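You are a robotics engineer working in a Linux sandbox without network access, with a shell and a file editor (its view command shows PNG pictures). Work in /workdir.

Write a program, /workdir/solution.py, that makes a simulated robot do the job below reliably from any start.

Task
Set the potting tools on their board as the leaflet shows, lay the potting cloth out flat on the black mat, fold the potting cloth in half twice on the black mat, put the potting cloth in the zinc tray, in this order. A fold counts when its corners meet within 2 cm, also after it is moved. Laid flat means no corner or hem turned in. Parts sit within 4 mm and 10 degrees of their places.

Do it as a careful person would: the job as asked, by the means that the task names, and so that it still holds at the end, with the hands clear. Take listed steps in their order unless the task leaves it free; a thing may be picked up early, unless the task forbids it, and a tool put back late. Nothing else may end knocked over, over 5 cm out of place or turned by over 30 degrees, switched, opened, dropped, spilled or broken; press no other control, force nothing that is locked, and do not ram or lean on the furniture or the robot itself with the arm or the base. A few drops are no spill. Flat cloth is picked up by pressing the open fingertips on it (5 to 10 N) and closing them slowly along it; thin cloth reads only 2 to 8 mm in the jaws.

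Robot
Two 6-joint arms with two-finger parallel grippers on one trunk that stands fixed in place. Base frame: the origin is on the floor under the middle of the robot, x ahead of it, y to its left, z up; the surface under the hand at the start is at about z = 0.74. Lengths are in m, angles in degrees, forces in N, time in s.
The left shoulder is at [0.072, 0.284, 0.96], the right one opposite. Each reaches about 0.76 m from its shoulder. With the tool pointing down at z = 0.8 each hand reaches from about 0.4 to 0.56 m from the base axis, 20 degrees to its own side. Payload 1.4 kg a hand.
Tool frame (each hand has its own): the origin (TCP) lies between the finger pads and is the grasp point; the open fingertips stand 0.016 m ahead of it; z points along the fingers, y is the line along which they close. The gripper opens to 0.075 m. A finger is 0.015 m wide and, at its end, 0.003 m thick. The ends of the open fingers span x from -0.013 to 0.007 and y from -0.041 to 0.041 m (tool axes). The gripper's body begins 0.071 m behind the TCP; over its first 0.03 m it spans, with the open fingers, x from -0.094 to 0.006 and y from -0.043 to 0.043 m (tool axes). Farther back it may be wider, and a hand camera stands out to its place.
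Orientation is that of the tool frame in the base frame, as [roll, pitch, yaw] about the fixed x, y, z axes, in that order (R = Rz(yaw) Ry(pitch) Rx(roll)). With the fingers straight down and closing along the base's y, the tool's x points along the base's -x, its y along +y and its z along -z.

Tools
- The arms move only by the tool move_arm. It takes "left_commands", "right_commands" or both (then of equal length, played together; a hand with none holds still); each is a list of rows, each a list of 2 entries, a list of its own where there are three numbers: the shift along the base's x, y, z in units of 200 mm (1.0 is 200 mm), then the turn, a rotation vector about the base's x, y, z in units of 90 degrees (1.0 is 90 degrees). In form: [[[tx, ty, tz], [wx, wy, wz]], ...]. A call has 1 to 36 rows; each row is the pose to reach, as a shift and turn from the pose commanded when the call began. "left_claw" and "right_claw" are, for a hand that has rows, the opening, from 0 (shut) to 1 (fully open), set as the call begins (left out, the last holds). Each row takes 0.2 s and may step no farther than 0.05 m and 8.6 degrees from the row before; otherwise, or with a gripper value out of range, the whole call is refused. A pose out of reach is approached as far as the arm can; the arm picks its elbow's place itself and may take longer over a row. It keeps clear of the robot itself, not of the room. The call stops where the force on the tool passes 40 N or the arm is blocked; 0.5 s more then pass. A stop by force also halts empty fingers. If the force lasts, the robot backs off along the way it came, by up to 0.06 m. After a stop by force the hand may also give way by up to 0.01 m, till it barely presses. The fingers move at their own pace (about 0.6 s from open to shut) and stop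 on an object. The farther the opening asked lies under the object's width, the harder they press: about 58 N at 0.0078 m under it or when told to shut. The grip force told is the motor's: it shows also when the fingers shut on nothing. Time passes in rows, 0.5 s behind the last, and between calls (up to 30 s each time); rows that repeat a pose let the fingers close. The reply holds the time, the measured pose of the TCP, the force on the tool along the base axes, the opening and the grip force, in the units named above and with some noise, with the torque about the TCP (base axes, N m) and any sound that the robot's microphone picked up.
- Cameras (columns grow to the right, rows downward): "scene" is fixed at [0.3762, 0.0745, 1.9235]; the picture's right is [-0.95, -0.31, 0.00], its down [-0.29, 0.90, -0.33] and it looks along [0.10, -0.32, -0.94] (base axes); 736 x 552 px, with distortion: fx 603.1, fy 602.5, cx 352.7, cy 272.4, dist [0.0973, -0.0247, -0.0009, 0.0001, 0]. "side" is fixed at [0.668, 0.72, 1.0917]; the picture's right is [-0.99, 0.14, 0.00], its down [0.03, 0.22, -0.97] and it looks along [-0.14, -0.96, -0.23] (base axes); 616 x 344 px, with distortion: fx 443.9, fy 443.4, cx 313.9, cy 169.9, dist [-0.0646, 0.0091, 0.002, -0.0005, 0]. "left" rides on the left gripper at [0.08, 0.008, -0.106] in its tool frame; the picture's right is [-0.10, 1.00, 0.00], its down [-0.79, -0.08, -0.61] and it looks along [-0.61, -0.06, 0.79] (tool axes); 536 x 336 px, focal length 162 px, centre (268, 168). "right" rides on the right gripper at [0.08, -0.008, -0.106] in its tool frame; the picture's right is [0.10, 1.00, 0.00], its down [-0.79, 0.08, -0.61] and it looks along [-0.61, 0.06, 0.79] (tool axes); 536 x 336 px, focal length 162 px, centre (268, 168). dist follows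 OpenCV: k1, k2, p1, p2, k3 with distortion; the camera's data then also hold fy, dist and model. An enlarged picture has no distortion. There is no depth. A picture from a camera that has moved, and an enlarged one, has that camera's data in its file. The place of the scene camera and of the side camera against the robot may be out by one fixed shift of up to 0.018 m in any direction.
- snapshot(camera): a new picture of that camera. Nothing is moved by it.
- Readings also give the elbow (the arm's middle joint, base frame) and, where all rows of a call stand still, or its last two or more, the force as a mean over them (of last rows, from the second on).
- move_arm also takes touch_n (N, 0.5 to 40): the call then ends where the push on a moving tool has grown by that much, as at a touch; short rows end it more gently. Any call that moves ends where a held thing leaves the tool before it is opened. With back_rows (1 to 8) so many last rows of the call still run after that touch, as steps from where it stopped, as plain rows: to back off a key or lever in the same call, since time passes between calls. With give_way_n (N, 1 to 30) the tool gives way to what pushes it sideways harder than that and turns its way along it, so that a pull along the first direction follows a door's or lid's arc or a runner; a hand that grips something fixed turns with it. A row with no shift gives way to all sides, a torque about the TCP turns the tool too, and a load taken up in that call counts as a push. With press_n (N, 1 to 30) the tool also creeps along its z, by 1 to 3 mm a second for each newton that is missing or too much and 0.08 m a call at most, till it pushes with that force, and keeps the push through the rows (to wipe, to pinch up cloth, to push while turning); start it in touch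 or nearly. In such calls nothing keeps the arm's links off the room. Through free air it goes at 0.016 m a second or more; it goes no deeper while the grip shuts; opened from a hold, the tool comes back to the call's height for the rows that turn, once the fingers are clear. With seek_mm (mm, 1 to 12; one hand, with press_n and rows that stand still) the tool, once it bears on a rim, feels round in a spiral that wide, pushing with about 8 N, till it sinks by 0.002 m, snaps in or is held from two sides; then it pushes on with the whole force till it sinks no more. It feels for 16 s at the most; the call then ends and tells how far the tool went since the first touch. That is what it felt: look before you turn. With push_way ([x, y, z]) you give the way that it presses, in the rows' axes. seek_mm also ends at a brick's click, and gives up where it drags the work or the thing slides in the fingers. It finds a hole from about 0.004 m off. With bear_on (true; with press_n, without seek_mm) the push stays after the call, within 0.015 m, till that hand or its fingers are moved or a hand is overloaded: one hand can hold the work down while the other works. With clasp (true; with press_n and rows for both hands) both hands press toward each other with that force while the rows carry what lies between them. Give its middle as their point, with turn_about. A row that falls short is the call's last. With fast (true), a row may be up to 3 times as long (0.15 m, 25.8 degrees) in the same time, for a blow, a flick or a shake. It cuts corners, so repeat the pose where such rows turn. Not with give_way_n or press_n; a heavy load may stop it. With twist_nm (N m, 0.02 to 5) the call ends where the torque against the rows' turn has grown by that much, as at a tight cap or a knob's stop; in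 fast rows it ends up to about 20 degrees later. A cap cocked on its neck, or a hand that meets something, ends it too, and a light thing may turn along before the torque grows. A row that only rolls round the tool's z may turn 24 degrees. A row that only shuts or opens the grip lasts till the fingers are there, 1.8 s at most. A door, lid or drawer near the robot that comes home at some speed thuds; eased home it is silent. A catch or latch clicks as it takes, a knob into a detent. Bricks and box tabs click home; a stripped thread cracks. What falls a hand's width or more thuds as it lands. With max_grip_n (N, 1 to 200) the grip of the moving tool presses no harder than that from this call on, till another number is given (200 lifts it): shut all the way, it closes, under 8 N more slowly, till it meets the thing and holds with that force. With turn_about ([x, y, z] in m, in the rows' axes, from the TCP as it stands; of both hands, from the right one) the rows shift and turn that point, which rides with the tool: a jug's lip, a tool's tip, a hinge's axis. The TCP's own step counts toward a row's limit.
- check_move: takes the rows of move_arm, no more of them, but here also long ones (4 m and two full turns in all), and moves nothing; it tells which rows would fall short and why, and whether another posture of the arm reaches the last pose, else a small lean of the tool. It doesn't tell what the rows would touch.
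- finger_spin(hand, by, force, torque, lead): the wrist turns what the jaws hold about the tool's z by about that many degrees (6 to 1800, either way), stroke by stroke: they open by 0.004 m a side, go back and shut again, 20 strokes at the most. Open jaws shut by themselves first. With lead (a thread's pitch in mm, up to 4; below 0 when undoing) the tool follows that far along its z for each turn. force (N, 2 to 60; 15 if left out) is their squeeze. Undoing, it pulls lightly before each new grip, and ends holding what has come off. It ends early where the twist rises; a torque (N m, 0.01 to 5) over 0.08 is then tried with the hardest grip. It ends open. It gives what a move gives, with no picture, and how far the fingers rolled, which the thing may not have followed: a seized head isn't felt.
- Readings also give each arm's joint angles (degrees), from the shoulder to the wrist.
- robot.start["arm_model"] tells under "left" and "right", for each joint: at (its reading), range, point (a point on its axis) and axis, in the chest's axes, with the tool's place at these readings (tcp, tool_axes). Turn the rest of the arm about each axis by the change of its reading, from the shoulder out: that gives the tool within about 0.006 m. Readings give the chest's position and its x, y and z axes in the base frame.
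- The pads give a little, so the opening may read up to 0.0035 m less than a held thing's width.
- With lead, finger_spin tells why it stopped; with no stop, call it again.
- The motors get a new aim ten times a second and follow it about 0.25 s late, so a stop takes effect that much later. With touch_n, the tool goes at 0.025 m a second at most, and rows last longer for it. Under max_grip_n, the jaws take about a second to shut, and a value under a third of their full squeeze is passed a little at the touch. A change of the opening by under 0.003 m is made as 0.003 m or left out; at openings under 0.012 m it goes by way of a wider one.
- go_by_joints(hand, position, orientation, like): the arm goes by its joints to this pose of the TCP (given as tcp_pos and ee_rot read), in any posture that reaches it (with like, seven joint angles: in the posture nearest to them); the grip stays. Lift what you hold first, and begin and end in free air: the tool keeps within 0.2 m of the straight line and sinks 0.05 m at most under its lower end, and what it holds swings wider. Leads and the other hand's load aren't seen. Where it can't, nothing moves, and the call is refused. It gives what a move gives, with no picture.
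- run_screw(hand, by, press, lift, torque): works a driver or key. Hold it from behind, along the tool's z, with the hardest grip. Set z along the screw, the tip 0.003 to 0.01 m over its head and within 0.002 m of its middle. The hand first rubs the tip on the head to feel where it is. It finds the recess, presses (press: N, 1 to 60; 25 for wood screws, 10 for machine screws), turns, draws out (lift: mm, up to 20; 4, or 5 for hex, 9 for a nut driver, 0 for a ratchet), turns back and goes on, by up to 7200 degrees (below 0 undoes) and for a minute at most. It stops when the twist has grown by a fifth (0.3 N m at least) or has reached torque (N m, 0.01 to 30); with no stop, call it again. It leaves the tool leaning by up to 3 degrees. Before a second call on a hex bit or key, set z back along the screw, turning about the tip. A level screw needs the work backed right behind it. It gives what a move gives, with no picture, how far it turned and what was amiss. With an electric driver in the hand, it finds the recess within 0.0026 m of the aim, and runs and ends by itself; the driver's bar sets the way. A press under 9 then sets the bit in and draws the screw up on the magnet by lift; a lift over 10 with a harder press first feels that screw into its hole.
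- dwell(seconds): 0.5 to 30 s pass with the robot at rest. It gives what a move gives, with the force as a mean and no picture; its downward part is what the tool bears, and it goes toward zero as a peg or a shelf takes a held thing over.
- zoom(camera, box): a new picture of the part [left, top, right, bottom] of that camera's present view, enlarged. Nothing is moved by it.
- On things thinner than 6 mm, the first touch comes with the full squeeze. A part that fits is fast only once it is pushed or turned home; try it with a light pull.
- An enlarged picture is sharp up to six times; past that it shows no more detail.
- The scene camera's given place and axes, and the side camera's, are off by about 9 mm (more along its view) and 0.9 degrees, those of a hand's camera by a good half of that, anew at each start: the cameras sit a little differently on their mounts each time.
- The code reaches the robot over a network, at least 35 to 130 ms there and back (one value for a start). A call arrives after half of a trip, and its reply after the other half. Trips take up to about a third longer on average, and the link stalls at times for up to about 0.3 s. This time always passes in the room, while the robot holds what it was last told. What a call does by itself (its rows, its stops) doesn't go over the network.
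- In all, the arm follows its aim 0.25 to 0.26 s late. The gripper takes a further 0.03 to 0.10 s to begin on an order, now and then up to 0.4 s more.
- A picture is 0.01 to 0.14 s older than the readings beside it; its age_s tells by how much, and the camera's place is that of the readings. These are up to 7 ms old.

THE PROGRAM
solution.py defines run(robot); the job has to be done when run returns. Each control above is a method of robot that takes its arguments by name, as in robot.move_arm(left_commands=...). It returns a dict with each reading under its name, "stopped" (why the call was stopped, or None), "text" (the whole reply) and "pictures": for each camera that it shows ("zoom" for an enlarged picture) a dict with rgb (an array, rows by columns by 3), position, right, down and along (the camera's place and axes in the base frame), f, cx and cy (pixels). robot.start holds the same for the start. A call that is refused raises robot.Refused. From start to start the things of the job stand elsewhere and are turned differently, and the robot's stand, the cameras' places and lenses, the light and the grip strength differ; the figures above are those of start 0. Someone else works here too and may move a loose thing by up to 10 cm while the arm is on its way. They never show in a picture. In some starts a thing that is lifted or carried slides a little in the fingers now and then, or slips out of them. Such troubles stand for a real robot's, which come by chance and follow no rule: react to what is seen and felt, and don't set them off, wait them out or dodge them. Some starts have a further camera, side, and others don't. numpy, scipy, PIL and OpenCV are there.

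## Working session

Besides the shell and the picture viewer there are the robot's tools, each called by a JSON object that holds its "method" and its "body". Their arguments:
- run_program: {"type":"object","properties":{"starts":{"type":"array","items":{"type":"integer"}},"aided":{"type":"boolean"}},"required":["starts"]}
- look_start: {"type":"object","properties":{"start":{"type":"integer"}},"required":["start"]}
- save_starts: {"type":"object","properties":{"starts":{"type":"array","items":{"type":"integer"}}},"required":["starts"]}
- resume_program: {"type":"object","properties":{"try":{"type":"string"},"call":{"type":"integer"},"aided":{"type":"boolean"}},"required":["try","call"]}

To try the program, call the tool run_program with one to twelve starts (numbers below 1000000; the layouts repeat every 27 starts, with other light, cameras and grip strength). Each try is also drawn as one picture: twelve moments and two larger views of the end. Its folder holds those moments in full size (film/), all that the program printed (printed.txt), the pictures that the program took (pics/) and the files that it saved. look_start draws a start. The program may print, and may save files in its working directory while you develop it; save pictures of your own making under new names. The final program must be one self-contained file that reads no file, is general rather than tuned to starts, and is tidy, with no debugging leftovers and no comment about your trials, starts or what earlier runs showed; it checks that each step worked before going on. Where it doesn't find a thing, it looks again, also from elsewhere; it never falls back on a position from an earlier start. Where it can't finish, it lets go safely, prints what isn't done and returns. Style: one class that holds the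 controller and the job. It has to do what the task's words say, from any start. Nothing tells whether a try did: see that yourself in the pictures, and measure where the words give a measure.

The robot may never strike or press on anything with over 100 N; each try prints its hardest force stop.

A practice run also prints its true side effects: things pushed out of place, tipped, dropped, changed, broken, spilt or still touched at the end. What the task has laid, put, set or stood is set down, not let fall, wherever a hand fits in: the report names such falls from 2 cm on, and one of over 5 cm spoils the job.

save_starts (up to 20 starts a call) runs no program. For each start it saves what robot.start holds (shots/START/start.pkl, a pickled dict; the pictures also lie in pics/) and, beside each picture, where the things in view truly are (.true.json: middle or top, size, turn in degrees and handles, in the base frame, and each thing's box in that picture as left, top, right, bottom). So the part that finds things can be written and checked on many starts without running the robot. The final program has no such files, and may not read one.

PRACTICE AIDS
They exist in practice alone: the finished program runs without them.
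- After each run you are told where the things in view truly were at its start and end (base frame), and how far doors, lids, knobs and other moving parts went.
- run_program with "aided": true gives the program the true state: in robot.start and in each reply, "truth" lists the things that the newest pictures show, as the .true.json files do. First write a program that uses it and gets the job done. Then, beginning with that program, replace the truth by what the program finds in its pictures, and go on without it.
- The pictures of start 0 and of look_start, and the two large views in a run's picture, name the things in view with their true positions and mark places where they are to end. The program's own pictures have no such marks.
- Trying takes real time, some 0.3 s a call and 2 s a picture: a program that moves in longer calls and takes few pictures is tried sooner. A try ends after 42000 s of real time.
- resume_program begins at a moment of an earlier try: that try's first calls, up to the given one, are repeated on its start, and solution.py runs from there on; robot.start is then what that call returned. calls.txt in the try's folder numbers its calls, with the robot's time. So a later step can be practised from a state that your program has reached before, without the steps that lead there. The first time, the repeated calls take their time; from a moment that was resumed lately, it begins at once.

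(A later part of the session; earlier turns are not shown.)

View /workdir/tmp/m.png

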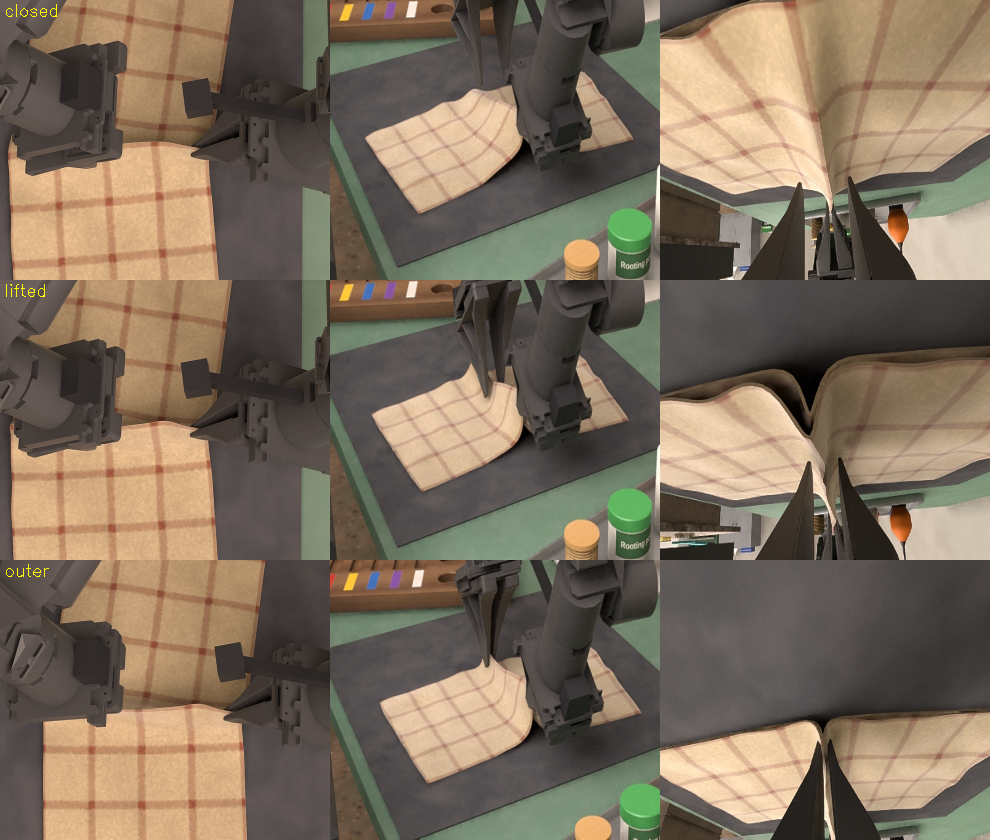

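```bash
cd /workdir
python - <<'E'
from ed import *
between('src/q_fold.py','    def pinch_strip(self','    def fold(self, view','''    def grip_ridge(self, hand, T):
        """Brings the parted fingers, clear of the mat, to a pose astride a ridge of cloth and shuts them; tells whether they hold it."""
        self.follow({hand: [shifted(T, 0.001 * UP)]}, 0.015)
        self.settle(hand, T, 0.002, 2)
        self.work_jaws([hand], 0, 2, max_grip_n=25)
        log('   ridge', hand, self.gap(hand))  # DEV
        return self.holds_cloth(hand)

    def pinch_strip(self, poses, inner):
        """Takes both layers of the strip. Only a pinch at its closed edge raises both, so the other hand follows that ridge outward."""
        (hand, T), = inner.items()
        if not self.pinch({OTHER[hand]: poses[OTHER[hand]]}, FOLD_GAP, 0.03, 0.003):
            return False
        self.follow({hand: [shifted(T, 0.045 * UP)]}, claws={hand: RIDGE_GAP})
        self.settle(hand, shifted(T, 0.045 * UP), 0.002, 2)
        if not self.grip_ridge(hand, shifted(T, 0.005 * UP)):
            return False
        self.follow({hand: [shifted(T, 0.03 * UP), shifted(T, 0.01 * UP)]}, 0.015)
        self.work_jaws([hand], 0.022)
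        return self.grip_ridge(hand, shifted(poses[hand], 0.007 * UP))

''')
E
grep -n "def fold(self" -B3 src/q_fold.py; cat ed.py; cat src/h_plan.py | sed -n 95,179p
```

```text
142-        self.work_jaws([hand], 0.022)
143-        return self.grip_ridge(hand, shifted(poses[hand], 0.007 * UP))
144-
145:    def fold(self, view, places, thinnest):
def sub(f,a,b,n=1):
    s=open('/workdir/'+f).read();assert s.count(a)>=1 and (n==0 or s.count(a)==n),(f,s.count(a),a[:60]);open('/workdir/'+f,'w').write(s.replace(a,b))
def between(f,a,b,new):
    s=open('/workdir/'+f).read();i=s.index(a);k=len(s) if b is None else s.index(b,i);open('/workdir/'+f,'w').write(s[:i]+new+s[k:])

    def tip(self, hand):
        return apply(self.where(hand), FINGERTIP)

    def plan_carry(self, hand, points, start, wishes, hinge=None, others=None):
        """Tool poses, near the wished axes, that lead the fingertips from a start pose through points; and their cost.

        A hinge is the tool axis that lies along a held crease; others are the other hand's poses at the same times."""
        last, body = self.angles_for(hand, start)[0][None], hand_balls(0.01)
        body, turns = body[body[:, 2] < -0.005], NEAR_TURNS if hinge is None else hinge_turns(hinge)
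        totals, layers = np.zeros(1), []
        for i, (p, wish) in enumerate(zip(points, wishes)):
            if hinge is None:
                T = tip_poses(np.concatenate([wish @ turns, turn([0, 0, heading(p - SHOULDER[hand])]) @ STANCES]), p)
                cost = 0.7 * (2 - T[:, :3, 1] @ wish[:, 1] - T[:, :3, 2] @ wish[:, 2])
            else:
                T = tip_poses(wish @ turns, p)
                cost = 6 * (1 - T[:, :3, :3] @ hinge @ (wish @ hinge)) + (6 if i == len(points) - 1 else 2.5 if i > len(points) - 7 else 0.5) * (1 - T[:, :3, 2] @ wish[:, 2])
            q, slack = self.angles_for(hand, T)
            cost += 3 * np.maximum(0.2 - slack, 0)
            best = np.argsort(cost + 100 * (slack < 0.04))[:min(250, (slack >= 0.04).sum())]
            if not len(best):
                return None, math.inf
            T, q = T[best], q[best]
            room = self.clearance(hand, T, q, 0.01, skip=("table", OTHER[hand]))
            room = np.minimum(room, (placed(T, body[:, :3])[..., 2] - body[:, 3]).min(1) - MAT_Z + 0.018)
            cost = cost[best] + 60 * np.maximum(0.028 - room, 0) + 50 * (room < 0.008)
            if others is not None:
                cost += crowding(self.arms_apart({hand: T, OTHER[hand]: others[i][None]})) / 2
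            steps = totals + 3 * (((q[:, None] - last) * [1, 1, 1, 1, 1, 0.6]) ** 2).sum(2)
            layers.append((T, steps.argmin(1)))
            totals, last = steps.min(1) + cost, q
        k, poses = totals.argmin(), []
        for T, back in layers[::-1]:
            poses.insert(0, T[k])
            k = back[k]
        return poses, float(totals.min())

    def follow(self, plans, step=0.03, **options):
        """Leads one or both hands through their poses in step with each other."""
        last, paths = {h: self.where(h) for h in plans}, {h: [] for h in plans}
        for goals in zip(*plans.values()):
            goals = dict(zip(plans, goals))
            count = max(len(self.line(h, goals[h], step, last[h])) for h in plans)
            for h in plans:
                between = [blend(last[h], goals[h], (i + 1) / count) for i in range(count)]
                tips = np.linspace(apply(last[h], FINGERTIP), apply(goals[h], FINGERTIP), count + 1)[1:]
                paths[h] += list(self.angles_for(h, tip_poses(np.array(between)[:, :3, :3], tips))[0])
            last = goals
        return self.play(paths, **{"free": True, **options})

    def plan_routes(self, starts, routes, axes=None, creased=False):
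        """Plans the fingertips' polylines from start poses; axes are the wished tool axes at their corners."""
        plans, costs, tasks = {}, {}, {}
        points, at = waypoints([[apply(starts[h], FINGERTIP), *routes[h]] for h in routes], 0.06)
        for h, p in zip(routes, points):
            marks = [pose(R) for R in [starts[h][:3, :3], *(axes[h] if axes else [starts[h][:3, :3]] * len(routes[h]))]]
            wishes = [blend(marks[math.ceil(s) - 1], marks[math.ceil(s)], s - math.ceil(s) + 1)[:3, :3] for s in at]
            tasks[h] = (h, p, starts[h], wishes, unit(np.cross(starts[h][:3, 1], UP)) @ starts[h][:3, :3] if creased else None)
            plans[h], costs[h] = self.plan_carry(*tasks[h])
            if costs[h] >= 50:
                return plans, costs[h]
        if len(plans) == 2 and crowding(self.arms_apart({h: np.array(plans[h]) for h in HANDS})).any():
            for h in (*HANDS, HANDS[0]):
                plans[h], costs[h] = self.plan_carry(*tasks[h], plans[OTHER[h]])
        return plans, sum(costs.values())

    def carry(self, routes, axes=None, step=0.03, **options):
        """Leads the fingertips of one or both hands along polylines; returns False if there is no clear way."""
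        plans, cost = self.plan_routes({h: self.where(h) for h in routes}, routes, axes)
        if cost < 50:
            self.follow(plans, step, **options)
        return cost < 50

    def passable(self, plans):
        """Whether the robot itself finds the hands' way through these poses clear of its body and of its other arm."""
        rows = {}
        for h, poses in plans.items():
            origin = tool_pose(h, self.aim[h])
            goals = [tool_pose(h, q) for q in self.angles_for(h, np.array(poses))[0]]
            rows[h + "_commands"] = [(pose_change(origin, T) / ROW_UNITS[:, None]).tolist() for T in goals[:36]]
        try:
            return shortfall(self.robot.check_move(**rows)) < 0.004
        except self.robot.Refused:
            return True
```

```bash
cd /workdir && ./mk.sh clib ilib plib p1 && python names.py solution.py | tail -3
```

```text
unknown self: set() unused methods: {'__init__', 'perform'}
```

{"method": "run_program", "body": {"starts": [54,55,57,59], "aided": true}}

```text
start 54: the program ran to its end; ended at 3201 s after 2068 calls; force stops 1, the hardest at 94 N; side effects: potting cloth is still touched; picture: runs/078_start54/film.png
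truly, at the start (base frame, m): tool board middle [0.71, -0.031, 0.75], turned -32.0 degrees; red mini spade middle [0.221, -0.808, 0.753], turned 48.0 degrees; yellow mini rake middle [0.1, -0.701, 0.754], turned 48.0 degrees; blue mini brush middle [0.26, -0.845, 0.753], turned 48.0 degrees; purple mini dibber middle [0.139, -0.737, 0.753], turned 48.0 degrees; white mini fork middle [0.181, -0.772, 0.753], turned 48.0 degrees; squeeze bottle middle [0.295, -0.699, 0.807], turned -42.0 degrees; air blower middle [0.35, -0.749, 0.8], turned -42.0 degrees; sealed powder tub middle [0.24, -0.65, 0.767], turned -42.0 degrees; twine spool middle [0.185, -0.601, 0.769], turned -42.0 degrees; potting cloth middle [0.306, -0.308, 0.765], its own corners [[0.324, -0.184, 0.75], [0.304, -0.301, 0.743], [0.292, -0.449, 0.743], [0.31, -0.214, 0.779]], 21% lying open; black mat top [0.379, -0.308, 0.742], turned -135.0 degrees; kit tray top [0.211, -0.738, 0.744], turned -42.0 degrees; zinc tray middle [0.211, -0.738, 0.748], turned -42.0 degrees
truly, at the end (base frame, m): tool board middle [0.594, 0.074, 0.75], turned -22.0 degrees; red mini spade middle [0.527, -0.061, 0.765], turned -21.0 degrees; yellow mini rake middle [0.548, -0.024, 0.764], turned -22.0 degrees; blue mini brush middle [0.56, 0.012, 0.763], turned -22.0 degrees; purple mini dibber middle [0.577, 0.05, 0.763], turned -22.0 degrees; white mini fork middle [0.593, 0.087, 0.763], turned -21.0 degrees; squeeze bottle middle [0.605, 0.216, 0.811], turned 149.0 degrees; air blower middle [0.684, 0.183, 0.804], turned -22.0 degrees; sealed powder tub middle [0.58, 0.151, 0.772], turned -22.0 degrees; twine spool middle [0.658, 0.121, 0.773], turned -20.0 degrees; potting cloth middle [0.399, -0.189, 0.756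], its own corners [[0.288, -0.072, 0.743], [0.372, -0.203, 0.748], [0.474, -0.359, 0.747], [0.27, -0.26, 0.743]], 33% lying open; black mat top [0.379, -0.308, 0.742], turned -135.0 degrees; kit tray top [0.211, -0.739, 0.744], turned -42.0 degrees; leaflet middle [0.843, -0.317, 0.873], turned -132.0 degrees

start 55: the program ran to its end; ended at 3201 s after 1891 calls; force stops 0; side effects: none; picture: runs/078_start55/film.png
truly, at the start (base frame, m): tool board middle [0.442, 0.427, 0.751], turned -147.0 degrees; red mini spade middle [0.462, -0.362, 0.753], turned -13.0 degrees; yellow mini rake middle [0.497, -0.204, 0.754], turned -13.0 degrees; blue mini brush middle [0.448, -0.414, 0.753], turned -13.0 degrees; purple mini dibber middle [0.484, -0.256, 0.753], turned -13.0 degrees; white mini fork middle [0.474, -0.309, 0.753], turned -13.0 degrees; squeeze bottle middle [0.593, -0.374, 0.807], turned -103.0 degrees; air blower middle [0.576, -0.446, 0.8], turned -103.0 degrees; sealed powder tub middle [0.609, -0.302, 0.767], turned -103.0 degrees; twine spool middle [0.625, -0.23, 0.769], turned -103.0 degrees; potting cloth middle [0.44, 0.089, 0.764], its own corners [[0.339, 0.162, 0.743], [0.428, 0.092, 0.743], [0.546, 0.012, 0.743], [0.366, 0.131, 0.77]], 20% lying open; black mat top [0.436, 0.1, 0.742], turned -90.0 degrees; kit tray top [0.518, -0.319, 0.744], turned -103.0 degrees; zinc tray middle [0.518, -0.319, 0.748], turned -103.0 degrees
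truly, at the end (base frame, m): tool board middle [0.409, 0.495, 0.751], turned -148.0 degrees; red mini spade middle [0.335, 0.625, 0.763], turned -149.0 degrees; yellow mini rake middle [0.356, 0.59, 0.765], turned -148.0 degrees; blue mini brush middle [0.38, 0.559, 0.764], turned -148.0 degrees; purple mini dibber middle [0.399, 0.522, 0.764], turned -148.0 degrees; white mini fork middle [0.419, 0.488, 0.764], turned -149.0 degrees; squeeze bottle middle [0.514, 0.401, 0.813], turned -148.0 degrees; air blower middle [0.443, 0.359, 0.806], turned -147.0 degrees; sealed powder tub middle [0.478, 0.462, 0.773], turned -147.0 degrees; twine spool middle [0.408, 0.416, 0.775], turned -148.0 degrees; potting cloth middle [0.433, 0.076, 0.744], its own corners [[0.619, 0.257, 0.743], [0.599, -0.085, 0.77], [0.247, -0.11, 0.743], [0.341, 0.235, 0.743]], 94% lying open; black mat top [0.436, 0.1, 0.742], turned -90.0 degrees; kit tray top [0.512, -0.347, 0.744], turned -102.0 degrees

start 57: the program ran to its end; ended at 3204 s after 1937 calls; force stops 0; side effects: potting cloth is still touched; picture: runs/078_start57/film.png
truly, at the start (base frame, m): tool board middle [0.325, 0.517, 0.751], turned 158.0 degrees; red mini spade middle [0.553, -0.136, 0.755], turned -165.0 degrees; yellow mini rake middle [0.597, -0.292, 0.755], turned -165.0 degrees; blue mini brush middle [0.54, -0.084, 0.755], turned -165.0 degrees; purple mini dibber middle [0.583, -0.24, 0.754], turned -165.0 degrees; white mini fork middle [0.567, -0.189, 0.754], turned -165.0 degrees; squeeze bottle middle [0.431, -0.188, 0.808], turned 105.0 degrees; air blower middle [0.412, -0.116, 0.802], turned 105.0 degrees; sealed powder tub middle [0.451, -0.259, 0.768], turned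 105.0 degrees; twine spool middle [0.471, -0.331, 0.769], turned 105.0 degrees; potting cloth middle [0.403, 0.189, 0.764], its own corners [[0.318, 0.282, 0.751], [0.393, 0.177, 0.743], [0.482, 0.076, 0.743], [0.383, 0.258, 0.777]], 20% lying open; black mat top [0.386, 0.15, 0.742], turned -90.0 degrees; kit tray top [0.523, -0.2, 0.745], turned 105.0 degrees; zinc tray middle [0.523, -0.2, 0.749], turned 105.0 degrees
truly, at the end (base frame, m): tool board middle [0.336, 0.552, 0.751], turned 159.0 degrees; red mini spade middle [0.393, 0.693, 0.763], turned 159.0 degrees; yellow mini rake middle [0.382, 0.654, 0.765], turned 159.0 degrees; blue mini brush middle [0.366, 0.616, 0.764], turned 159.0 degrees; purple mini dibber middle [0.354, 0.579, 0.764], turned 159.0 degrees; white mini fork middle [0.338, 0.54, 0.764], turned 159.0 degrees; squeeze bottle middle [0.329, 0.41, 0.813], turned 159.0 degrees; air blower middle [0.25, 0.439, 0.806], turned 160.0 degrees; sealed powder tub middle [0.353, 0.474, 0.773], turned 159.0 degrees; twine spool middle [0.274, 0.505, 0.774], turned 160.0 degrees; potting cloth middle [0.416, 0.157, 1.068], its own corners [[0.406, 0.3, 1.022], [0.404, 0.156, 0.869], [0.387, -0.038, 1.082], [0.388, 0.184, 1.012]], 12% lying open; black mat top [0.386, 0.15, 0.742], turned -90.0 degrees; kit tray top [0.548, -0.289, 0.744], turned 106.0 degrees

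start 59: the program ran to its end; ended at 160 s after 88 calls; force stops 0; side effects: none; picture: runs/078_start59/film.png
truly, at the start (base frame, m): tool board middle [0.352, 0.422, 0.751], turned -26.0 degrees; red mini spade middle [0.494, -0.272, 0.754], turned -134.0 degrees; yellow mini rake middle [0.611, -0.384, 0.755], turned -134.0 degrees; blue mini brush middle [0.457, -0.233, 0.755], turned -134.0 degrees; purple mini dibber middle [0.573, -0.346, 0.754], turned -134.0 degrees; white mini fork middle [0.533, -0.31, 0.754], turned -134.0 degrees; squeeze bottle middle [0.416, -0.378, 0.808], turned 136.0 degrees; air blower middle [0.363, -0.326, 0.801], turned 136.0 degrees; sealed powder tub middle [0.469, -0.429, 0.768], turned 136.0 degrees; twine spool middle [0.522, -0.48, 0.769], turned 136.0 degrees; potting cloth middle [0.349, 0.037, 0.763], its own corners [[0.289, 0.14, 0.751], [0.339, 0.056, 0.743], [0.389, -0.115, 0.743], [0.301, 0.125, 0.767]], 20% lying open; black mat top [0.386, 0.05, 0.742], turned -90.0 degrees; kit tray top [0.501, -0.342, 0.745], turned 136.0 degrees; zinc tray middle [0.501, -0.342, 0.749], turned 136.0 degrees
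truly, at the end (base frame, m): tool board middle [0.377, 0.462, 0.751], turned -29.0 degrees; red mini spade middle [0.494, -0.272, 0.754], turned -134.0 degrees; yellow mini rake middle [0.611, -0.384, 0.755], turned -134.0 degrees; blue mini brush middle [0.457, -0.233, 0.755], turned -134.0 degrees; purple mini dibber middle [0.573, -0.346, 0.754], turned -134.0 degrees; white mini fork middle [0.533, -0.31, 0.754], turned -134.0 degrees; squeeze bottle middle [0.416, -0.378, 0.808], turned 136.0 degrees; air blower middle [0.256, -0.218, 0.796], turned -118.0 degrees; sealed powder tub middle [0.469, -0.429, 0.768], turned 136.0 degrees; twine spool middle [0.522, -0.48, 0.769], turned 136.0 degrees; potting cloth middle [0.349, 0.037, 0.763], its own corners [[0.289, 0.14, 0.751], [0.339, 0.056, 0.743], [0.389, -0.115, 0.743], [0.301, 0.125, 0.767]], 20% lying open; black mat top [0.386, 0.05, 0.742], turned -90.0 degrees; kit tray top [0.501, -0.342, 0.745], turned 136.0 degrees; zinc tray middle [0.501, -0.342, 0.749], turned 136.0 degrees
  return _methods._mean(a, axis=axis, dtype=dtype,
  ret = ret.dtype.type(ret / rcount)
```

```bash
cd /workdir; tail -25 runs/078_start59/dev.txt | cut -c1-200; cat seq.py; python seq.py runs/078_start54 runs/078_start55 runs/078_start57
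```

```text
   tray moved [-2.5  0. ]
MOVE air blower right relay cost 3.3 lean 33 h 0.824 to [ 0.27 -0.21] t 112
   look right 0.93 0.80 [ 1.5 -0.9  1.4] err [10  6  1] -1 tilt 0
   grip right 0.0424 [[-1.1, -0.1, 0.3], [0.1, -0.0, 0.3]]
   in hand 0.69 0.57 [[1.1, 0.3, -0.2], [-0.0, -3.0, -0.0]] err [7 6 1] -1 tilt 0
   down [[-1.2, -0.1, -2.0], [0.1, 0.2, 0.2]] [-0.9, -1.8, 7.7]
MOVE air blower left seat cost 0.6 lean -14 h 0.827 to [0.47 0.57] t 144
CRASH ine 2107, in bring_item
    roll, grasp = self.rolls.get(item.name), self.pick_item(item, move)
                                             ~~~~~~~~~~~~~~^^^^^^^^^^^^
  File "solution.py", line 2013, in pick_item
    P, cam = self.look_at_item(hand, item, self.poses[item.name])
             ~~~~~~~~~~~~~~~~~^^^^^^^^^^^^^^^^^^^^^^^^^^^^^^^^^^^
  File "solution.py", line 1801, in look_at_item
    fit = spot_item(cam, item, P, [0.004, 0.004, 0.002 if item.upright and stands(P) else 9 * reach, reach, reach, 0.002])
  File "solution.py", line 1108, in spot_item
    found = match_item(cam, item, poses_round(T, axes, 2.7 * spread, steps), steps, axes, doubt)
  File "solution.py", line 1080, in match_item
    best = trials[np.arange(len(best)), scores.argmax(1)]
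                                        ~~~~~~~~~~~~~^^^
numpy.exceptions.AxisError: axis 1 is out of bounds for array of dimension 1

UNDONE None
END ['[ 182.8 -789.4   -8.8] -89 tilt 0', '[ 484.4 -851.8   -3.8] 165 tilt 0', '[ 542.5 -819.6   -4.8] 165 tilt 0', '[ 555.4 -800.7   -4.3] 165 tilt 0', '[ 559.5 -577.7   -9.8] -105 tilt 0', '[ 611.4 
real {'go_by_joints': 1, 'move_arm': 83, 'snapshot': 14, 'zoom': 5} cpu 10
import sys,re
for r in sys.argv[1:]:
    out=[]
    for l in open(r+'/dev.txt'):
        if l.startswith('ROUND'): m=re.search(r"share ([\d.]+) (\{.*?\}|None)",l);out.append('|'+m[1][1:]+'('+','.join(re.findall(r"'([\d.]+)",m[2]))+')')
        elif l.startswith('   stretch'): out.append('s'+l.split()[4][2:4])
        elif l.startswith('   flip'): a=l.split();out.append('F' if float(a[1])*int(a[2])<-.05 else '')
        elif l.startswith('SMOOTH'): out.append('~'+l.split()[5])
        elif l.startswith('CHECKPOINT'): out.append(' ['+l.split()[1]+' '+l.split()[5].split('.')[0]+']')
        elif 'NO LIFT' in l: out.append('X')
    print(r[5:],''.join(out)[:int(__import__('os').environ.get('W',420))])
078_start54  [items 988]|.21(0.5,1.0)|.20(0.8,1.0)|.36(0.9,1.0)s21|.52(0.8,1.0)s38|.65(1.0,1.0)s38|.76(1.0,1.0)s33~63~14~10~13~22~14~7~31~24|.98(1.0,1.0)s34~56~15~34~33~34~34~34|.96(1.0,1.0)|.79(1.0,1.0)s34~40~16~31~21~9~21~21~15~10~6~5~31~10~24|.01(1.0,1.0)s34|.79(1.0,1.0)s34~48~11~42~6~8~8~20~11~30~299|.02(1.0,1.0)s35~73~56~56~63~51~54~54~47~52~57~47~50~53|.96(1.0,1.0)s36|.74(1.0,1.0)s32|.69(1.0,1.0)s33|.59(0.8,1.0)s38|.47(1.0
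078_start55  [items 855]|.19(0.3,1.0)s16|.20(0.5,0.0)s29|.31(1.0,1.0)|.28(1.0,0.0)s26|.26(1.0,0.0)s29|.29(1.0,0.0)s31|.31(1.0,0.4)s25|.29(1.0)|.39(0.9,1.0)s32|.82(1.0,1.0)s34~69~31~27~36~30~23~34~27~23~24~32|.94(1.0,1.0)s34~77~49~31~21~24~24~23~24~23|.99(1.0,1.0)s35~51~26~26~22~26~25~21~25~24|.99(1.0,1.0)s35~73~27~34~20~22~25~23~21~24|.96(1.0,1.0)s34|.78(1.0,1.0)s33|.78(1.0,1.0)s35|.78(1.0,1.0)s34|.79(1.0,1.0)s34|.70(1.0,1.0)s34
078_start57  [items 733]|.19(0.9,0.0)s34|.55(1.0,1.0)s25|.72(1.0,1.0)s37|.68(1.0,1.0)s33|.68(1.0,1.0)s35|.77(1.0,1.0)s34|.59(1.0,0.7)|.57(1.0,1.0)s34|.50(1.0,1.0)s34|.30(0.8,1.0)s21|.25(1.0)|.31(1.0,1.0)s31|.54(1.0,1.0)s30|.84(1.0,1.0)s34~62~20~17~9~4 [flat 1797] [fold1 1844] [strip 1911] [fold2 1987]|.27(1.0,1.0)|.33(1.0,0.0)s33|.44(1.0,1.0)s14|.58(1.0,1.0)s38|.54(1.0,1.0)s36|.63(1.0,1.0)s35~51~25~26~26~26~26~26|.97(1.0,1.0)s32
```

```bash
cd /workdir
sed -n '/CHECKPOINT flat/,/ROUND/p' runs/078_start57/dev.txt | grep -v "board share\|tray moved\|^real" | cut -c1-250 | head -60
```

```text
CHECKPOINT flat call 1139 clock 1797.2
   fold: grip 89 mid [0.4   0.134] way 179 [0.  0.3 7.8] tilt [29, 22, 23] [29, 22, 30] open None {}
   shift left [-3.1  1.4] 0.98 known 0.71
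   shift right [ 0.4 -1.9] 0.98 known 0.75
   pinch left lean 0 0.0027 [[-1, 0, 1], [-1, -2, -1], [0, -2, -1]]
   pinch right lean 0 0.0025 [[-1, 0, 1], [-3, 1, -1], [-3, 1, -1]]
   hems moved [ 21. -20. -20.  22.] [0.0027, 0.0025]
   laid {'01': [-2, -3, -1], '23': [1, 4, 2]}
FOLD 021_fold1 share 0.509 {'01': [-2, -3, -1], '23': [1, 4, 2]} top 0.752 t 1843 n 1165
CHECKPOINT fold1 call 1168 clock 1844.9
STRIP 022_strip share 0.513 flaw 2 [379, 190, 379, 190] [1, 1, 2, 1] 2 facing -179 here 103.5/101.2 best 2.1/1.6 swing 90 by [-0.004 -0.002] {'01': [-2, -3, -1], '23': [1, 4, 2]}
   stroke right [128.  25.   0.] 27 [[1, 1, 4], [0, 1, 3], [131, 24, 2]]
STRIP 023_strip share 0.512 flaw 2 [380, 189, 378, 190] [1, 1, 2, 1] 2 facing -155 here 72.4/70.3 best 2.2/1.6 swing 50 by [-0.063 -0.003] {'01': [-1, -3, 0], '23': [-2, 4, 2]}
   stroke left [-107.  -74.    0.] 27 [[0, -1, 1], [-1, -2, -1], [-98, -74, 1]]
STRIP 024_strip share 0.512 flaw 2 [381, 189, 380, 190] [2, 2, 2, 1] 3 facing -132 here 2.4/1.4 best 1.9/1.6 swing 40 by [-0.017  0.024] {'01': [0, -4, -1], '23': [-2, 4, 2]}
CHECKPOINT strip call 1198 clock 1911.6
   fold: grip 47 mid [0.414 0.218] way 137 [0.8 1.3 6.8] tilt [54, 54, 31] [39, 39, 11] open ['left'] {'01': [0, -4, -1], '23': [-2, 4, 2]}
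   shift left [-1.9 -0.4] 0.99 known 0.69
   shift right [0.4 0.6] 0.96 known 0.83
   pinch right lean 40 0.0031 [[2, 4, 7], [2, 7, 4], [4, 8, 5]]
   ridge left 0.0048
   ridge left 0.0055
   hems moved [ 17.  17. -18. -18.] [0.0055, 0.0031]
   laid LAYERS s [5, -6, 0, 1] out [7, -1, 0, -4] z [5, 4, 3, 1] MAX 14 ADJ 14
   [short] 1230 ached as far as the arm can: row 2 (row 2: the arm would meet the robot's body; short by 0.019 m and 0.0 degrees) left joints allow a turn about the tool's z of: [130.0, -110.0] right joints allow a t
FOLD 027_fold2 share 0.261 LAYERS s [5, -7, 0, 2] out [8, 0, 0, -3] z [5, 4, 3, 1] MAX 14 ADJ 14 top 0.764 t 1986 n 1237
CHECKPOINT fold2 call 1240 clock 1987.3
PACKET 028_packet share 0.266 [188, 193, 197, 198] swing 102 LAYERS s [5, -7, 0, 2] out [8, 0, 0, -3] z [5, 4, 3, 1] MAX 14 ADJ 14
   stroke left [0. 0. 0.] 80 [[0, -1, 3], [0, -1, 2], [10, 4, 4]]
PACKET 029_packet share 0.266 [186, 192, 198, 197] swing 39 LAYERS s [10, -4, 0, -3] out [-1, 5, 0, -3] z [6, 4, 3, 1] MAX 15 ADJ 15
   stroke left [0. 0. 0.] 40 [[1, 0, 3], [1, 0, 3], [12, 6, 4]]
PACKET 030_packet share 0.266 [189, 192, 198, 197] swing 11 LAYERS s [8, 0, 0, -3] out [-6, 6, 0, -2] z [5, 4, 3, 1] MAX 14 ADJ 14
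   tow inf False size [0.189 0.192 0.198 0.197]
PACKET 031_packet share 0.266 [189, 192, 198, 197] swing 11 LAYERS s [8, 0, 0, -3] out [-6, 6, 0, -2] z [5, 4, 3, 1] MAX 14 ADJ 14
   tow inf False size [0.189 0.192 0.198 0.197]
PACKET 032_packet share 0.266 [189, 192, 197, 197] swing 11 LAYERS s [8, 0, 0, -3] out [-6, 6, 0, -2] z [5, 4, 3, 1] MAX 14 ADJ 14
   tow inf False size [0.189 0.192 0.197 0.197]
PACKET 033_packet share 0.266 [189, 192, 198, 197] swing 11 LAYERS s [8, 0, 0, -3] out [-6, 6, 0, -2] z [5, 4, 3, 1] MAX 14 ADJ 14
   tow inf False size [0.189 0.192 0.198 0.197]
PACKET 034_packet share 0.266 [189, 192, 198, 197] swing 11 LAYERS s [8, 0, 0, -3] out [-6, 6, 0, -2] z [5, 4, 3, 1] MAX 14 ADJ 14
   tow inf False size [0.189 0.192 0.198 0.197]
   pair score 3.65 worth 2.0 1.9 hold -0.2 len 0.134 dir 112 cost 1.7 fetch [0, 0]
ROUND 035_round share 0.27 {'left': '1.0', 'right': '1.0'} open 0.27 tshort [363, 362, 370, 371] z [5, 4, 3, 1] t 2027 n 1275
```

```bash
cd /workdir && grep "^SMOOTH\|^ROUND\|stroke\|corner dist" runs/078_start55/dev.txt | sed -n '/share 0.82/,$p' | cut -c1-215 | head -60; cat t85.py
```

```text
ROUND 009_round share 0.82 {'left': '1.0', 'right': '1.0'} open 0.82 tshort [17, 70, 116, 8] z [12, 1, -1, 3] t 1415 n 865
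   corner dist [304, 353, 356, 57]
   corner dist [457, 199, 61, 344]
SMOOTH 010_smooth share 0.814 flaw 69 astray 115 [3, 10, 2, 1] [8, 2, 3, 1] [66, 10, 69, 7] [39, 65] open 0.82 tshort [90, 39, 55, 7] z [1, 22, -1, 2] t 1476
   stroke left [121.  -4.   0.] 0 [[2, 0, 4], [3, 1, 3], [127, -3, 2]]
SMOOTH 011_smooth share 0.917 flaw 31 astray 23 [2, 14, 2, 2] [7, 5, 0, 3] [31, 6, 21, 15] [20, 31] open 0.91 tshort [42, 33, 32, 17] z [1, 21, 1, 3] t 1500
   stroke left [-79.  -1.   0.] 0 [[-2, 1, 3], [-2, 1, 3], [-78, -4, 4]]
SMOOTH 012_smooth share 0.932 flaw 27 astray 52 [2, 12, 2, 1] [4, 2, 1, 0] [27, 9, 27, 4] [18, 29] open 0.93 tshort [48, 39, 21, 5] z [1, 22, 1, 3] t 1523
   stroke left [58. 26.  0.] 0 [[0, 1, 3], [-1, 0, 2], [62, 28, 2]]
SMOOTH 013_smooth share 0.925 flaw 36 astray 39 [1, 11, 3, 1] [6, 3, 0, 1] [36, 1, 20, 10] [13, 34] open 0.92 tshort [41, 31, 31, 11] z [1, 21, 1, 3] t 1544
   stroke left [-49.   1.   0.] 0 [[-1, 1, 4], [-2, 2, 3], [-33, 5, 5]]
SMOOTH 014_smooth share 0.948 flaw 30 astray 33 [1, 12, 3, 1] [4, 2, 2, 0] [30, -1, 19, 1] [14, 19] open 0.95 tshort [40, 31, 25, 4] z [1, 21, 1, 8] t 1566
   stroke right [-17. -31.   0.] 0 [[-1, 0, 5], [-1, 0, 4], [-10, -22, 5]]
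SMOOTH 015_smooth share 0.939 flaw 23 astray 40 [1, 11, 2, 2] [1, 2, 3, 1] [23, 6, 23, 0] [10, 27] open 0.94 tshort [45, 37, 18, 3] z [1, 22, 1, 7] t 1585
   stroke left [35. -0.  0.] 0 [[-1, -1, 3], [-1, -1, 2], [35, 1, 1]]
SMOOTH 016_smooth share 0.932 flaw 34 astray 39 [1, 9, 2, 1] [2, 1, 2, 1] [34, 2, 20, 2] [9, 31] open 0.93 tshort [41, 33, 28, 5] z [1, 22, 2, 7] t 1606
   stroke left [-30.   1.   0.] 0 [[-3, 1, 4], [-3, 2, 3], [-22, 0, 4]]
SMOOTH 017_smooth share 0.946 flaw 27 astray 27 [2, 12, 2, 2] [3, 3, 2, 1] [27, -1, 19, 2] [12, 21] open 0.94 tshort [40, 30, 23, 6] z [1, 21, 1, 7] t 1624
   stroke right [-18. -26.   0.] 0 [[-1, 0, 5], [-1, 0, 4], [-10, -14, 5]]
SMOOTH 018_smooth share 0.944 flaw 23 astray 28 [2, 11, 2, 2] [1, 1, 2, 2] [21, 6, 23, -1] [8, 26] open 0.93 tshort [44, 35, 18, 1] z [1, 22, 1, 6] t 1643
   stroke left [-23.  10.   0.] 0 [[-2, 1, 5], [-1, 1, 5], [-22, 9, 5]]
SMOOTH 019_smooth share 0.954 flaw 24 astray 45 [1, 12, 2, 2] [1, 2, 2, 2] [24, 0, 18, -1] [9, 19] open 0.96 tshort [40, 31, 19, 2] z [1, 21, 1, 6] t 1661
   stroke left [29. -0.  0.] 0 [[-1, 0, 2], [-1, 0, 1], [27, 2, 1]]
SMOOTH 020_smooth share 0.937 flaw 32 astray 48 [1, 10, 2, 2] [3, 2, 2, 2] [32, 0, 18, 2] [8, 29] open 0.93 tshort [40, 31, 27, 5] z [1, 21, 2, 6] t 1681
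ROUND 021_round share 0.94 {'left': '1.0', 'right': '1.0'} open 0.93 tshort [40, 31, 27, 5] z [1, 21, 2, 6] t 1681 n 1025
   corner dist [283, 436, 362, 56]
   corner dist [451, 294, 64, 348]
SMOOTH 022_smooth share 0.810 flaw 77 astray 103 [5, 13, 3, 2] [8, 2, 2, 1] [71, 1, 77, 6] [43, 61] open 0.82 tshort [77, 31, 102, 12] z [1, 21, 2, 1] t 1744
   stroke left [100.  -2.   0.] 0 [[-1, 0, 4], [-2, 1, 3], [100, -7, 2]]
SMOOTH 023_smooth share 0.903 flaw 49 astray 28 [2, 14, 3, 1] [2, 4, 0, 10] [49, 1, 20, 17] [35, 27] open 0.89 tshort [40, 30, 66, 15] z [1, 21, 1, 2] t 1767
   stroke left [97. 21.  0.] 0 [[2, -2, 6], [3, -2, 4], [106, 15, 3]]
SMOOTH 024_smooth share 0.927 flaw 31 astray 112 [2, 13, 4, 2] [4, 5, 0, 0] [31, 5, 20, 6] [20, 25] open 0.93 tshort [42, 32, 29, 6] z [-1, 18, 1, 3] t 1792
   stroke left [-78.  34.   0.] 0 [[-2, 0, 3], [-3, 2, 2], [-66, 32, 4]]
SMOOTH 025_smooth share 0.996 flaw 21 astray 54 [1, 21, 4, 2] [2, 3, 2, 0] [13, 1, -4, -2] [0, 5] open 0.99 tshort [1, 22, 28, 0] z [1, 27, 1, 6] t 1810
   stroke right [-63.  -9.   0.] 0 [[-1, 0, 3], [-1, 0, 2], [-49, -2, 5]]
SMOOTH 026_smooth share 0.993 flaw 24 astray 17 [1, 24, 4, 3] [1, 2, 4, 1] [0, 3, 5, -2] [-4, 7] open 0.98 tshort [10, 23, 24, -1] z [1, 27, 1, 3] t 1829
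   stroke left [-49.  32.   0.] 0 [[-2, 0, 4], [-2, 1, 4], [-32, 29, 5]]
SMOOTH 027_smooth share 1.006 flaw 24 astray 22 [2, 24, 4, 3] [1, 2, 3, 1] [2, 1, -3, -3] [-3, 0] open 1.00 tshort [1, 21, 26, -1] z [1, 27, 1, 5] t 1849
   stroke right [ -6. -28.   0.] 0 [[-3, -1, 4], [-3, -1, 4], [-2, -19, 5]]
SMOOTH 028_smooth share 0.997 flaw 23 astray 17 [2, 23, 4, 3] [1, 2, 3, 2] [2, 6, -2, -5] [-5, 6] open 0.99 tshort [3, 23, 26, 0] z [1, 27, 1, 5] t 1869
   stroke left [-33.  16.   0.] 0 [[-2, 1, 4], [-3, 1, 4], [-10, 9, 5]]
SMOOTH 029_smooth share 1.006 flaw 24 astray 16 [2, 24, 4, 3] [1, 2, 2, 2] [0, 3, -4, -3] [-3, 0] open 1.00 tshort [1, 22, 25, 0] z [1, 27, 1, 4] t 1890
   stroke left [17.  6.  0.] 0 [[0, 0, 2], [0, 0, 1], [17, 6, 0]]
SMOOTH 030_smooth share 0.995 flaw 23 astray 23 [1, 23, 3, 3] [1, 2, 2, 2] [7, 1, -3, 0] [-5, 8] open 0.99 tshort [0, 19, 31, 3] z [1, 27, 1, 4] t 1910
ROUND 031_round share 0.99 {'left': '1.0', 'right': '1.0'} open 0.99 tshort [0, 19, 31, 3] z [1, 27, 1, 4] t 1910 n 1157
   corner dist [324, 445, 362, 54]
   corner dist [480, 297, 56, 349]
SMOOTH 032_smooth share 0.872 flaw 51 astray 90 [1, 24, 3, 2] [4, 2, 2, 1] [51, 2, 48, 3] [28, 43] open 0.86 tshort [50, 20, 73, 4] z [1, 27, 1, 1] t 1970
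   stroke left [71. -0.  0.] 0 [[1, 0, 3], [0, 0, 2], [79, -3, 1]]
SMOOTH 033_smooth share 0.995 flaw 26 astray 16 [1, 26, 3, 3] [2, 2, 1, 3] [2, 1, -3, 8] [1, 5] open 1.00 tshort [1, 19, 29, 10] z [1, 27, 1, 3] t 1992
   stroke left [-19.  40.   0.] 0 [[1, 0, 5], [1, 1, 5], [-14, 42, 5]]
SMOOTH 034_smooth share 1.003 flaw 26 astray 36 [2, 26, 4, 2] [1, 2, 2, 1] [6, 0, -4, 1] [1, 1] open 1.00 tshort [1, 21, 31, 3] z [1, 27, 1, 4] t 2012
   stroke right [ -1. -23.   0.] 0 [[0, 0, 5], [0, 0, 5], [3, -15, 6]]
SMOOTH 035_smooth share 0.992 flaw 22 astray 34 [2, 22, 4, 2] [2, 2, 0, 2] [7, 7, -3, 1] [-3, 12] open 0.98 tshort [2, 21, 33, 4] z [1, 27, 1, 5] t 2034
   stroke left [-13.  13.   0.] 0 [[0, 0, 5], [0, 2, 5], [-6, 14, 5]]
SMOOTH 036_smooth share 1.008 flaw 26 astray 41 [2, 26, 4, 3] [1, 2, 2, 3] [-1, 0, -5, 1] [-2, -2] open 1.00 tshort [0, 22, 22, 4] z [1, 27, 1, 5] t 2054
   stroke left [23. -1.  0.] 0 [[1, -1, 2], [1, 0, 1], [20, 0, 0]]
SMOOTH 037_smooth share 0.996 flaw 25 astray 57 [1, 25, 3, 3] [0, 1, 6, 2] [6, 0, -2, 1] [-3, 6] open 0.99 tshort [1, 20, 27, 4] z [1, 27, 1, 4] t 2073
   stroke right [  0. -27.   0.] 0 [[-1, -1, 5], [-2, -1, 5], [3, -19, 6]]
SMOOTH 038_smooth share 0.986 flaw 21 astray 42 [2, 21, 3, 3] [1, 2, 2, 2] [7, 9, -2, 0] [-4, 14] open 0.98 tshort [2, 22, 33, 2] z [1, 27, 1, 4] t 2094
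exec(open('t70.py').read().split("if __name__")[0])
ims=[]
for f in sys.argv[3:]:
    V=vload(f);ims.append(show(V,int(sys.argv[2]),marks=V.d.get('marks',()),label=f.split('start')[1][:-4].replace('v_','')))
sheet(ims,int(sys.argv[1]))
```

```bash
cd /workdir && python t85.py 5 300 $(ls runs/078_start55/v_00*.pkl) runs/078_start55/v_0{10,19,27,34}_*.pkl  $(ls runs/078_start55/v_*round.pkl | tail -2 | head -1); grep "^ROUND\|corner dist\|   pinch" runs/078_start55/dev.txt | sed -n '1,/share 0.82/p' | cut -c1-120
```

```text
ROUND 000_round share 0.19 {'left': '0.3', 'right': '1.0'} open 0.20 tshort [327, 263, 233, 159] z [1, 1, 1, 28] t 856 n
   corner dist [216, 106, 62, 175]
   pinch right lean 12 0.0035 [[2, 1, 8], [2, 1, 2], [4, 0, 2]]
   corner dist [60, 54, 196, 25]
   pinch left lean 8 0.0031 [[-2, -1, 9], [-2, 1, 7], [1, -2, 8]]
ROUND 001_round share 0.20 {'left': '0.5', 'right': '0.0'} open 0.21 tshort [319, 195, 182, 198] z [50, 1, 1, 36] t 915 
   corner dist [78, 97, 191, 60]
   pinch left lean 16 0.0023 [[-2, 1, 6], [-3, 2, 5], [-2, 1, 5]]
   corner dist [207, 195, 29, 154]
   pinch right lean 28 0.0035 [[-3, 4, 10], [-4, 3, 8], [-6, 3, 9]]
ROUND 002_round share 0.31 {'left': '1.0', 'right': '1.0'} open 0.33 tshort [123, 205, 41, 324] z [1, 1, 12, 1] t 980 n 
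   corner dist [204, 69, 292, 242]
   pinch left lean 24 0.0023 [[1, -1, 10], [1, 0, 9], [-6, 3, 9]]
ROUND 003_round share 0.28 {'left': '1.0', 'right': '0.0'} open 0.29 tshort [228, 305, 180, 336] z [1, 17, 6, 1] t 1036 
   corner dist [143, 212, 50, 15]
   pinch left lean 8 0.0023 [[1, 3, 6], [2, 3, 1], [6, 4, 2]]
   corner dist [96, 92, 229, 234]
   pinch right lean 12 0.0027 [[-1, -2, 6], [-2, -2, 5], [-3, -1, 5]]
ROUND 004_round share 0.26 {'left': '1.0', 'right': '0.0'} open 0.28 tshort [126, 341, 125, 354] z [30, 8, 1, 6] t 1113 
   corner dist [234, 249, 53, 69]
   pinch left lean 0 0.0023 [[-2, 1, 4], [-2, 1, 4], [-2, -1, 4]]
   corner dist [63, 39, 245, 241]
   pinch right lean 20 0.0039 [[-3, 3, 11], [-4, 3, 10], [-5, 5, 11]]
ROUND 005_round share 0.29 {'left': '1.0', 'right': '0.0'} open 0.32 tshort [153, 333, 179, 215] z [6, 1, 5, 5] t 1172 n
   corner dist [105, 145, 52, 165]
   pinch left lean 0 0.0027 [[0, 1, 3], [0, 1, 1], [-2, 0, 2]]
   corner dist [94, 52, 199, 290]
   pinch right lean 16 0.0051 [[-3, 3, 8], [-3, 2, 6], [-2, 8, 7]]
ROUND 006_round share 0.31 {'left': '1.0', 'right': '0.4'} open 0.32 tshort [184, 318, 77, 143] z [1, 1, 13, 4] t 1236 n
   corner dist [146, 193, 169, 74]
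   pinch left lean 8 0.0027 [[1, 1, 3], [1, 1, 0], [-1, 0, 0]]
   corner dist [49, 15, 287, 228]
   pinch right lean 32 0.002 [[3, 0, 9], [3, 1, 3], [4, 0, 3]]
ROUND 007_round share 0.29 {'left': '1.0'} open 0.32 tshort [187, 296, 106, 202] z [6, 1, 4, -56] t 1302 n 800
   corner dist [194, 247, 56, 110]
   pinch left lean 0 0.0023 [[-1, 2, 4], [-1, 2, 3], [-3, 4, 4]]
ROUND 008_round share 0.39 {'left': '0.9', 'right': '1.0'} open 0.40 tshort [269, 230, 95, 134] z [1, 35, 26, 3] t 1344 
   corner dist [220, 96, 201, 138]
   pinch right lean 16 0.002 [[-1, -1, 4], [-1, -2, 2], [0, -1, 2]]
   corner dist [43, 115, 306, 93]
   pinch left lean 24 0.002 [[1, 1, 3], [-1, 1, 0], [2, 0, 0]]
ROUND 009_round share 0.82 {'left': '1.0', 'right': '1.0'} open 0.82 tshort [17, 70, 116, 8] z [12, 1, -1, 3] t 1415 n 8
```

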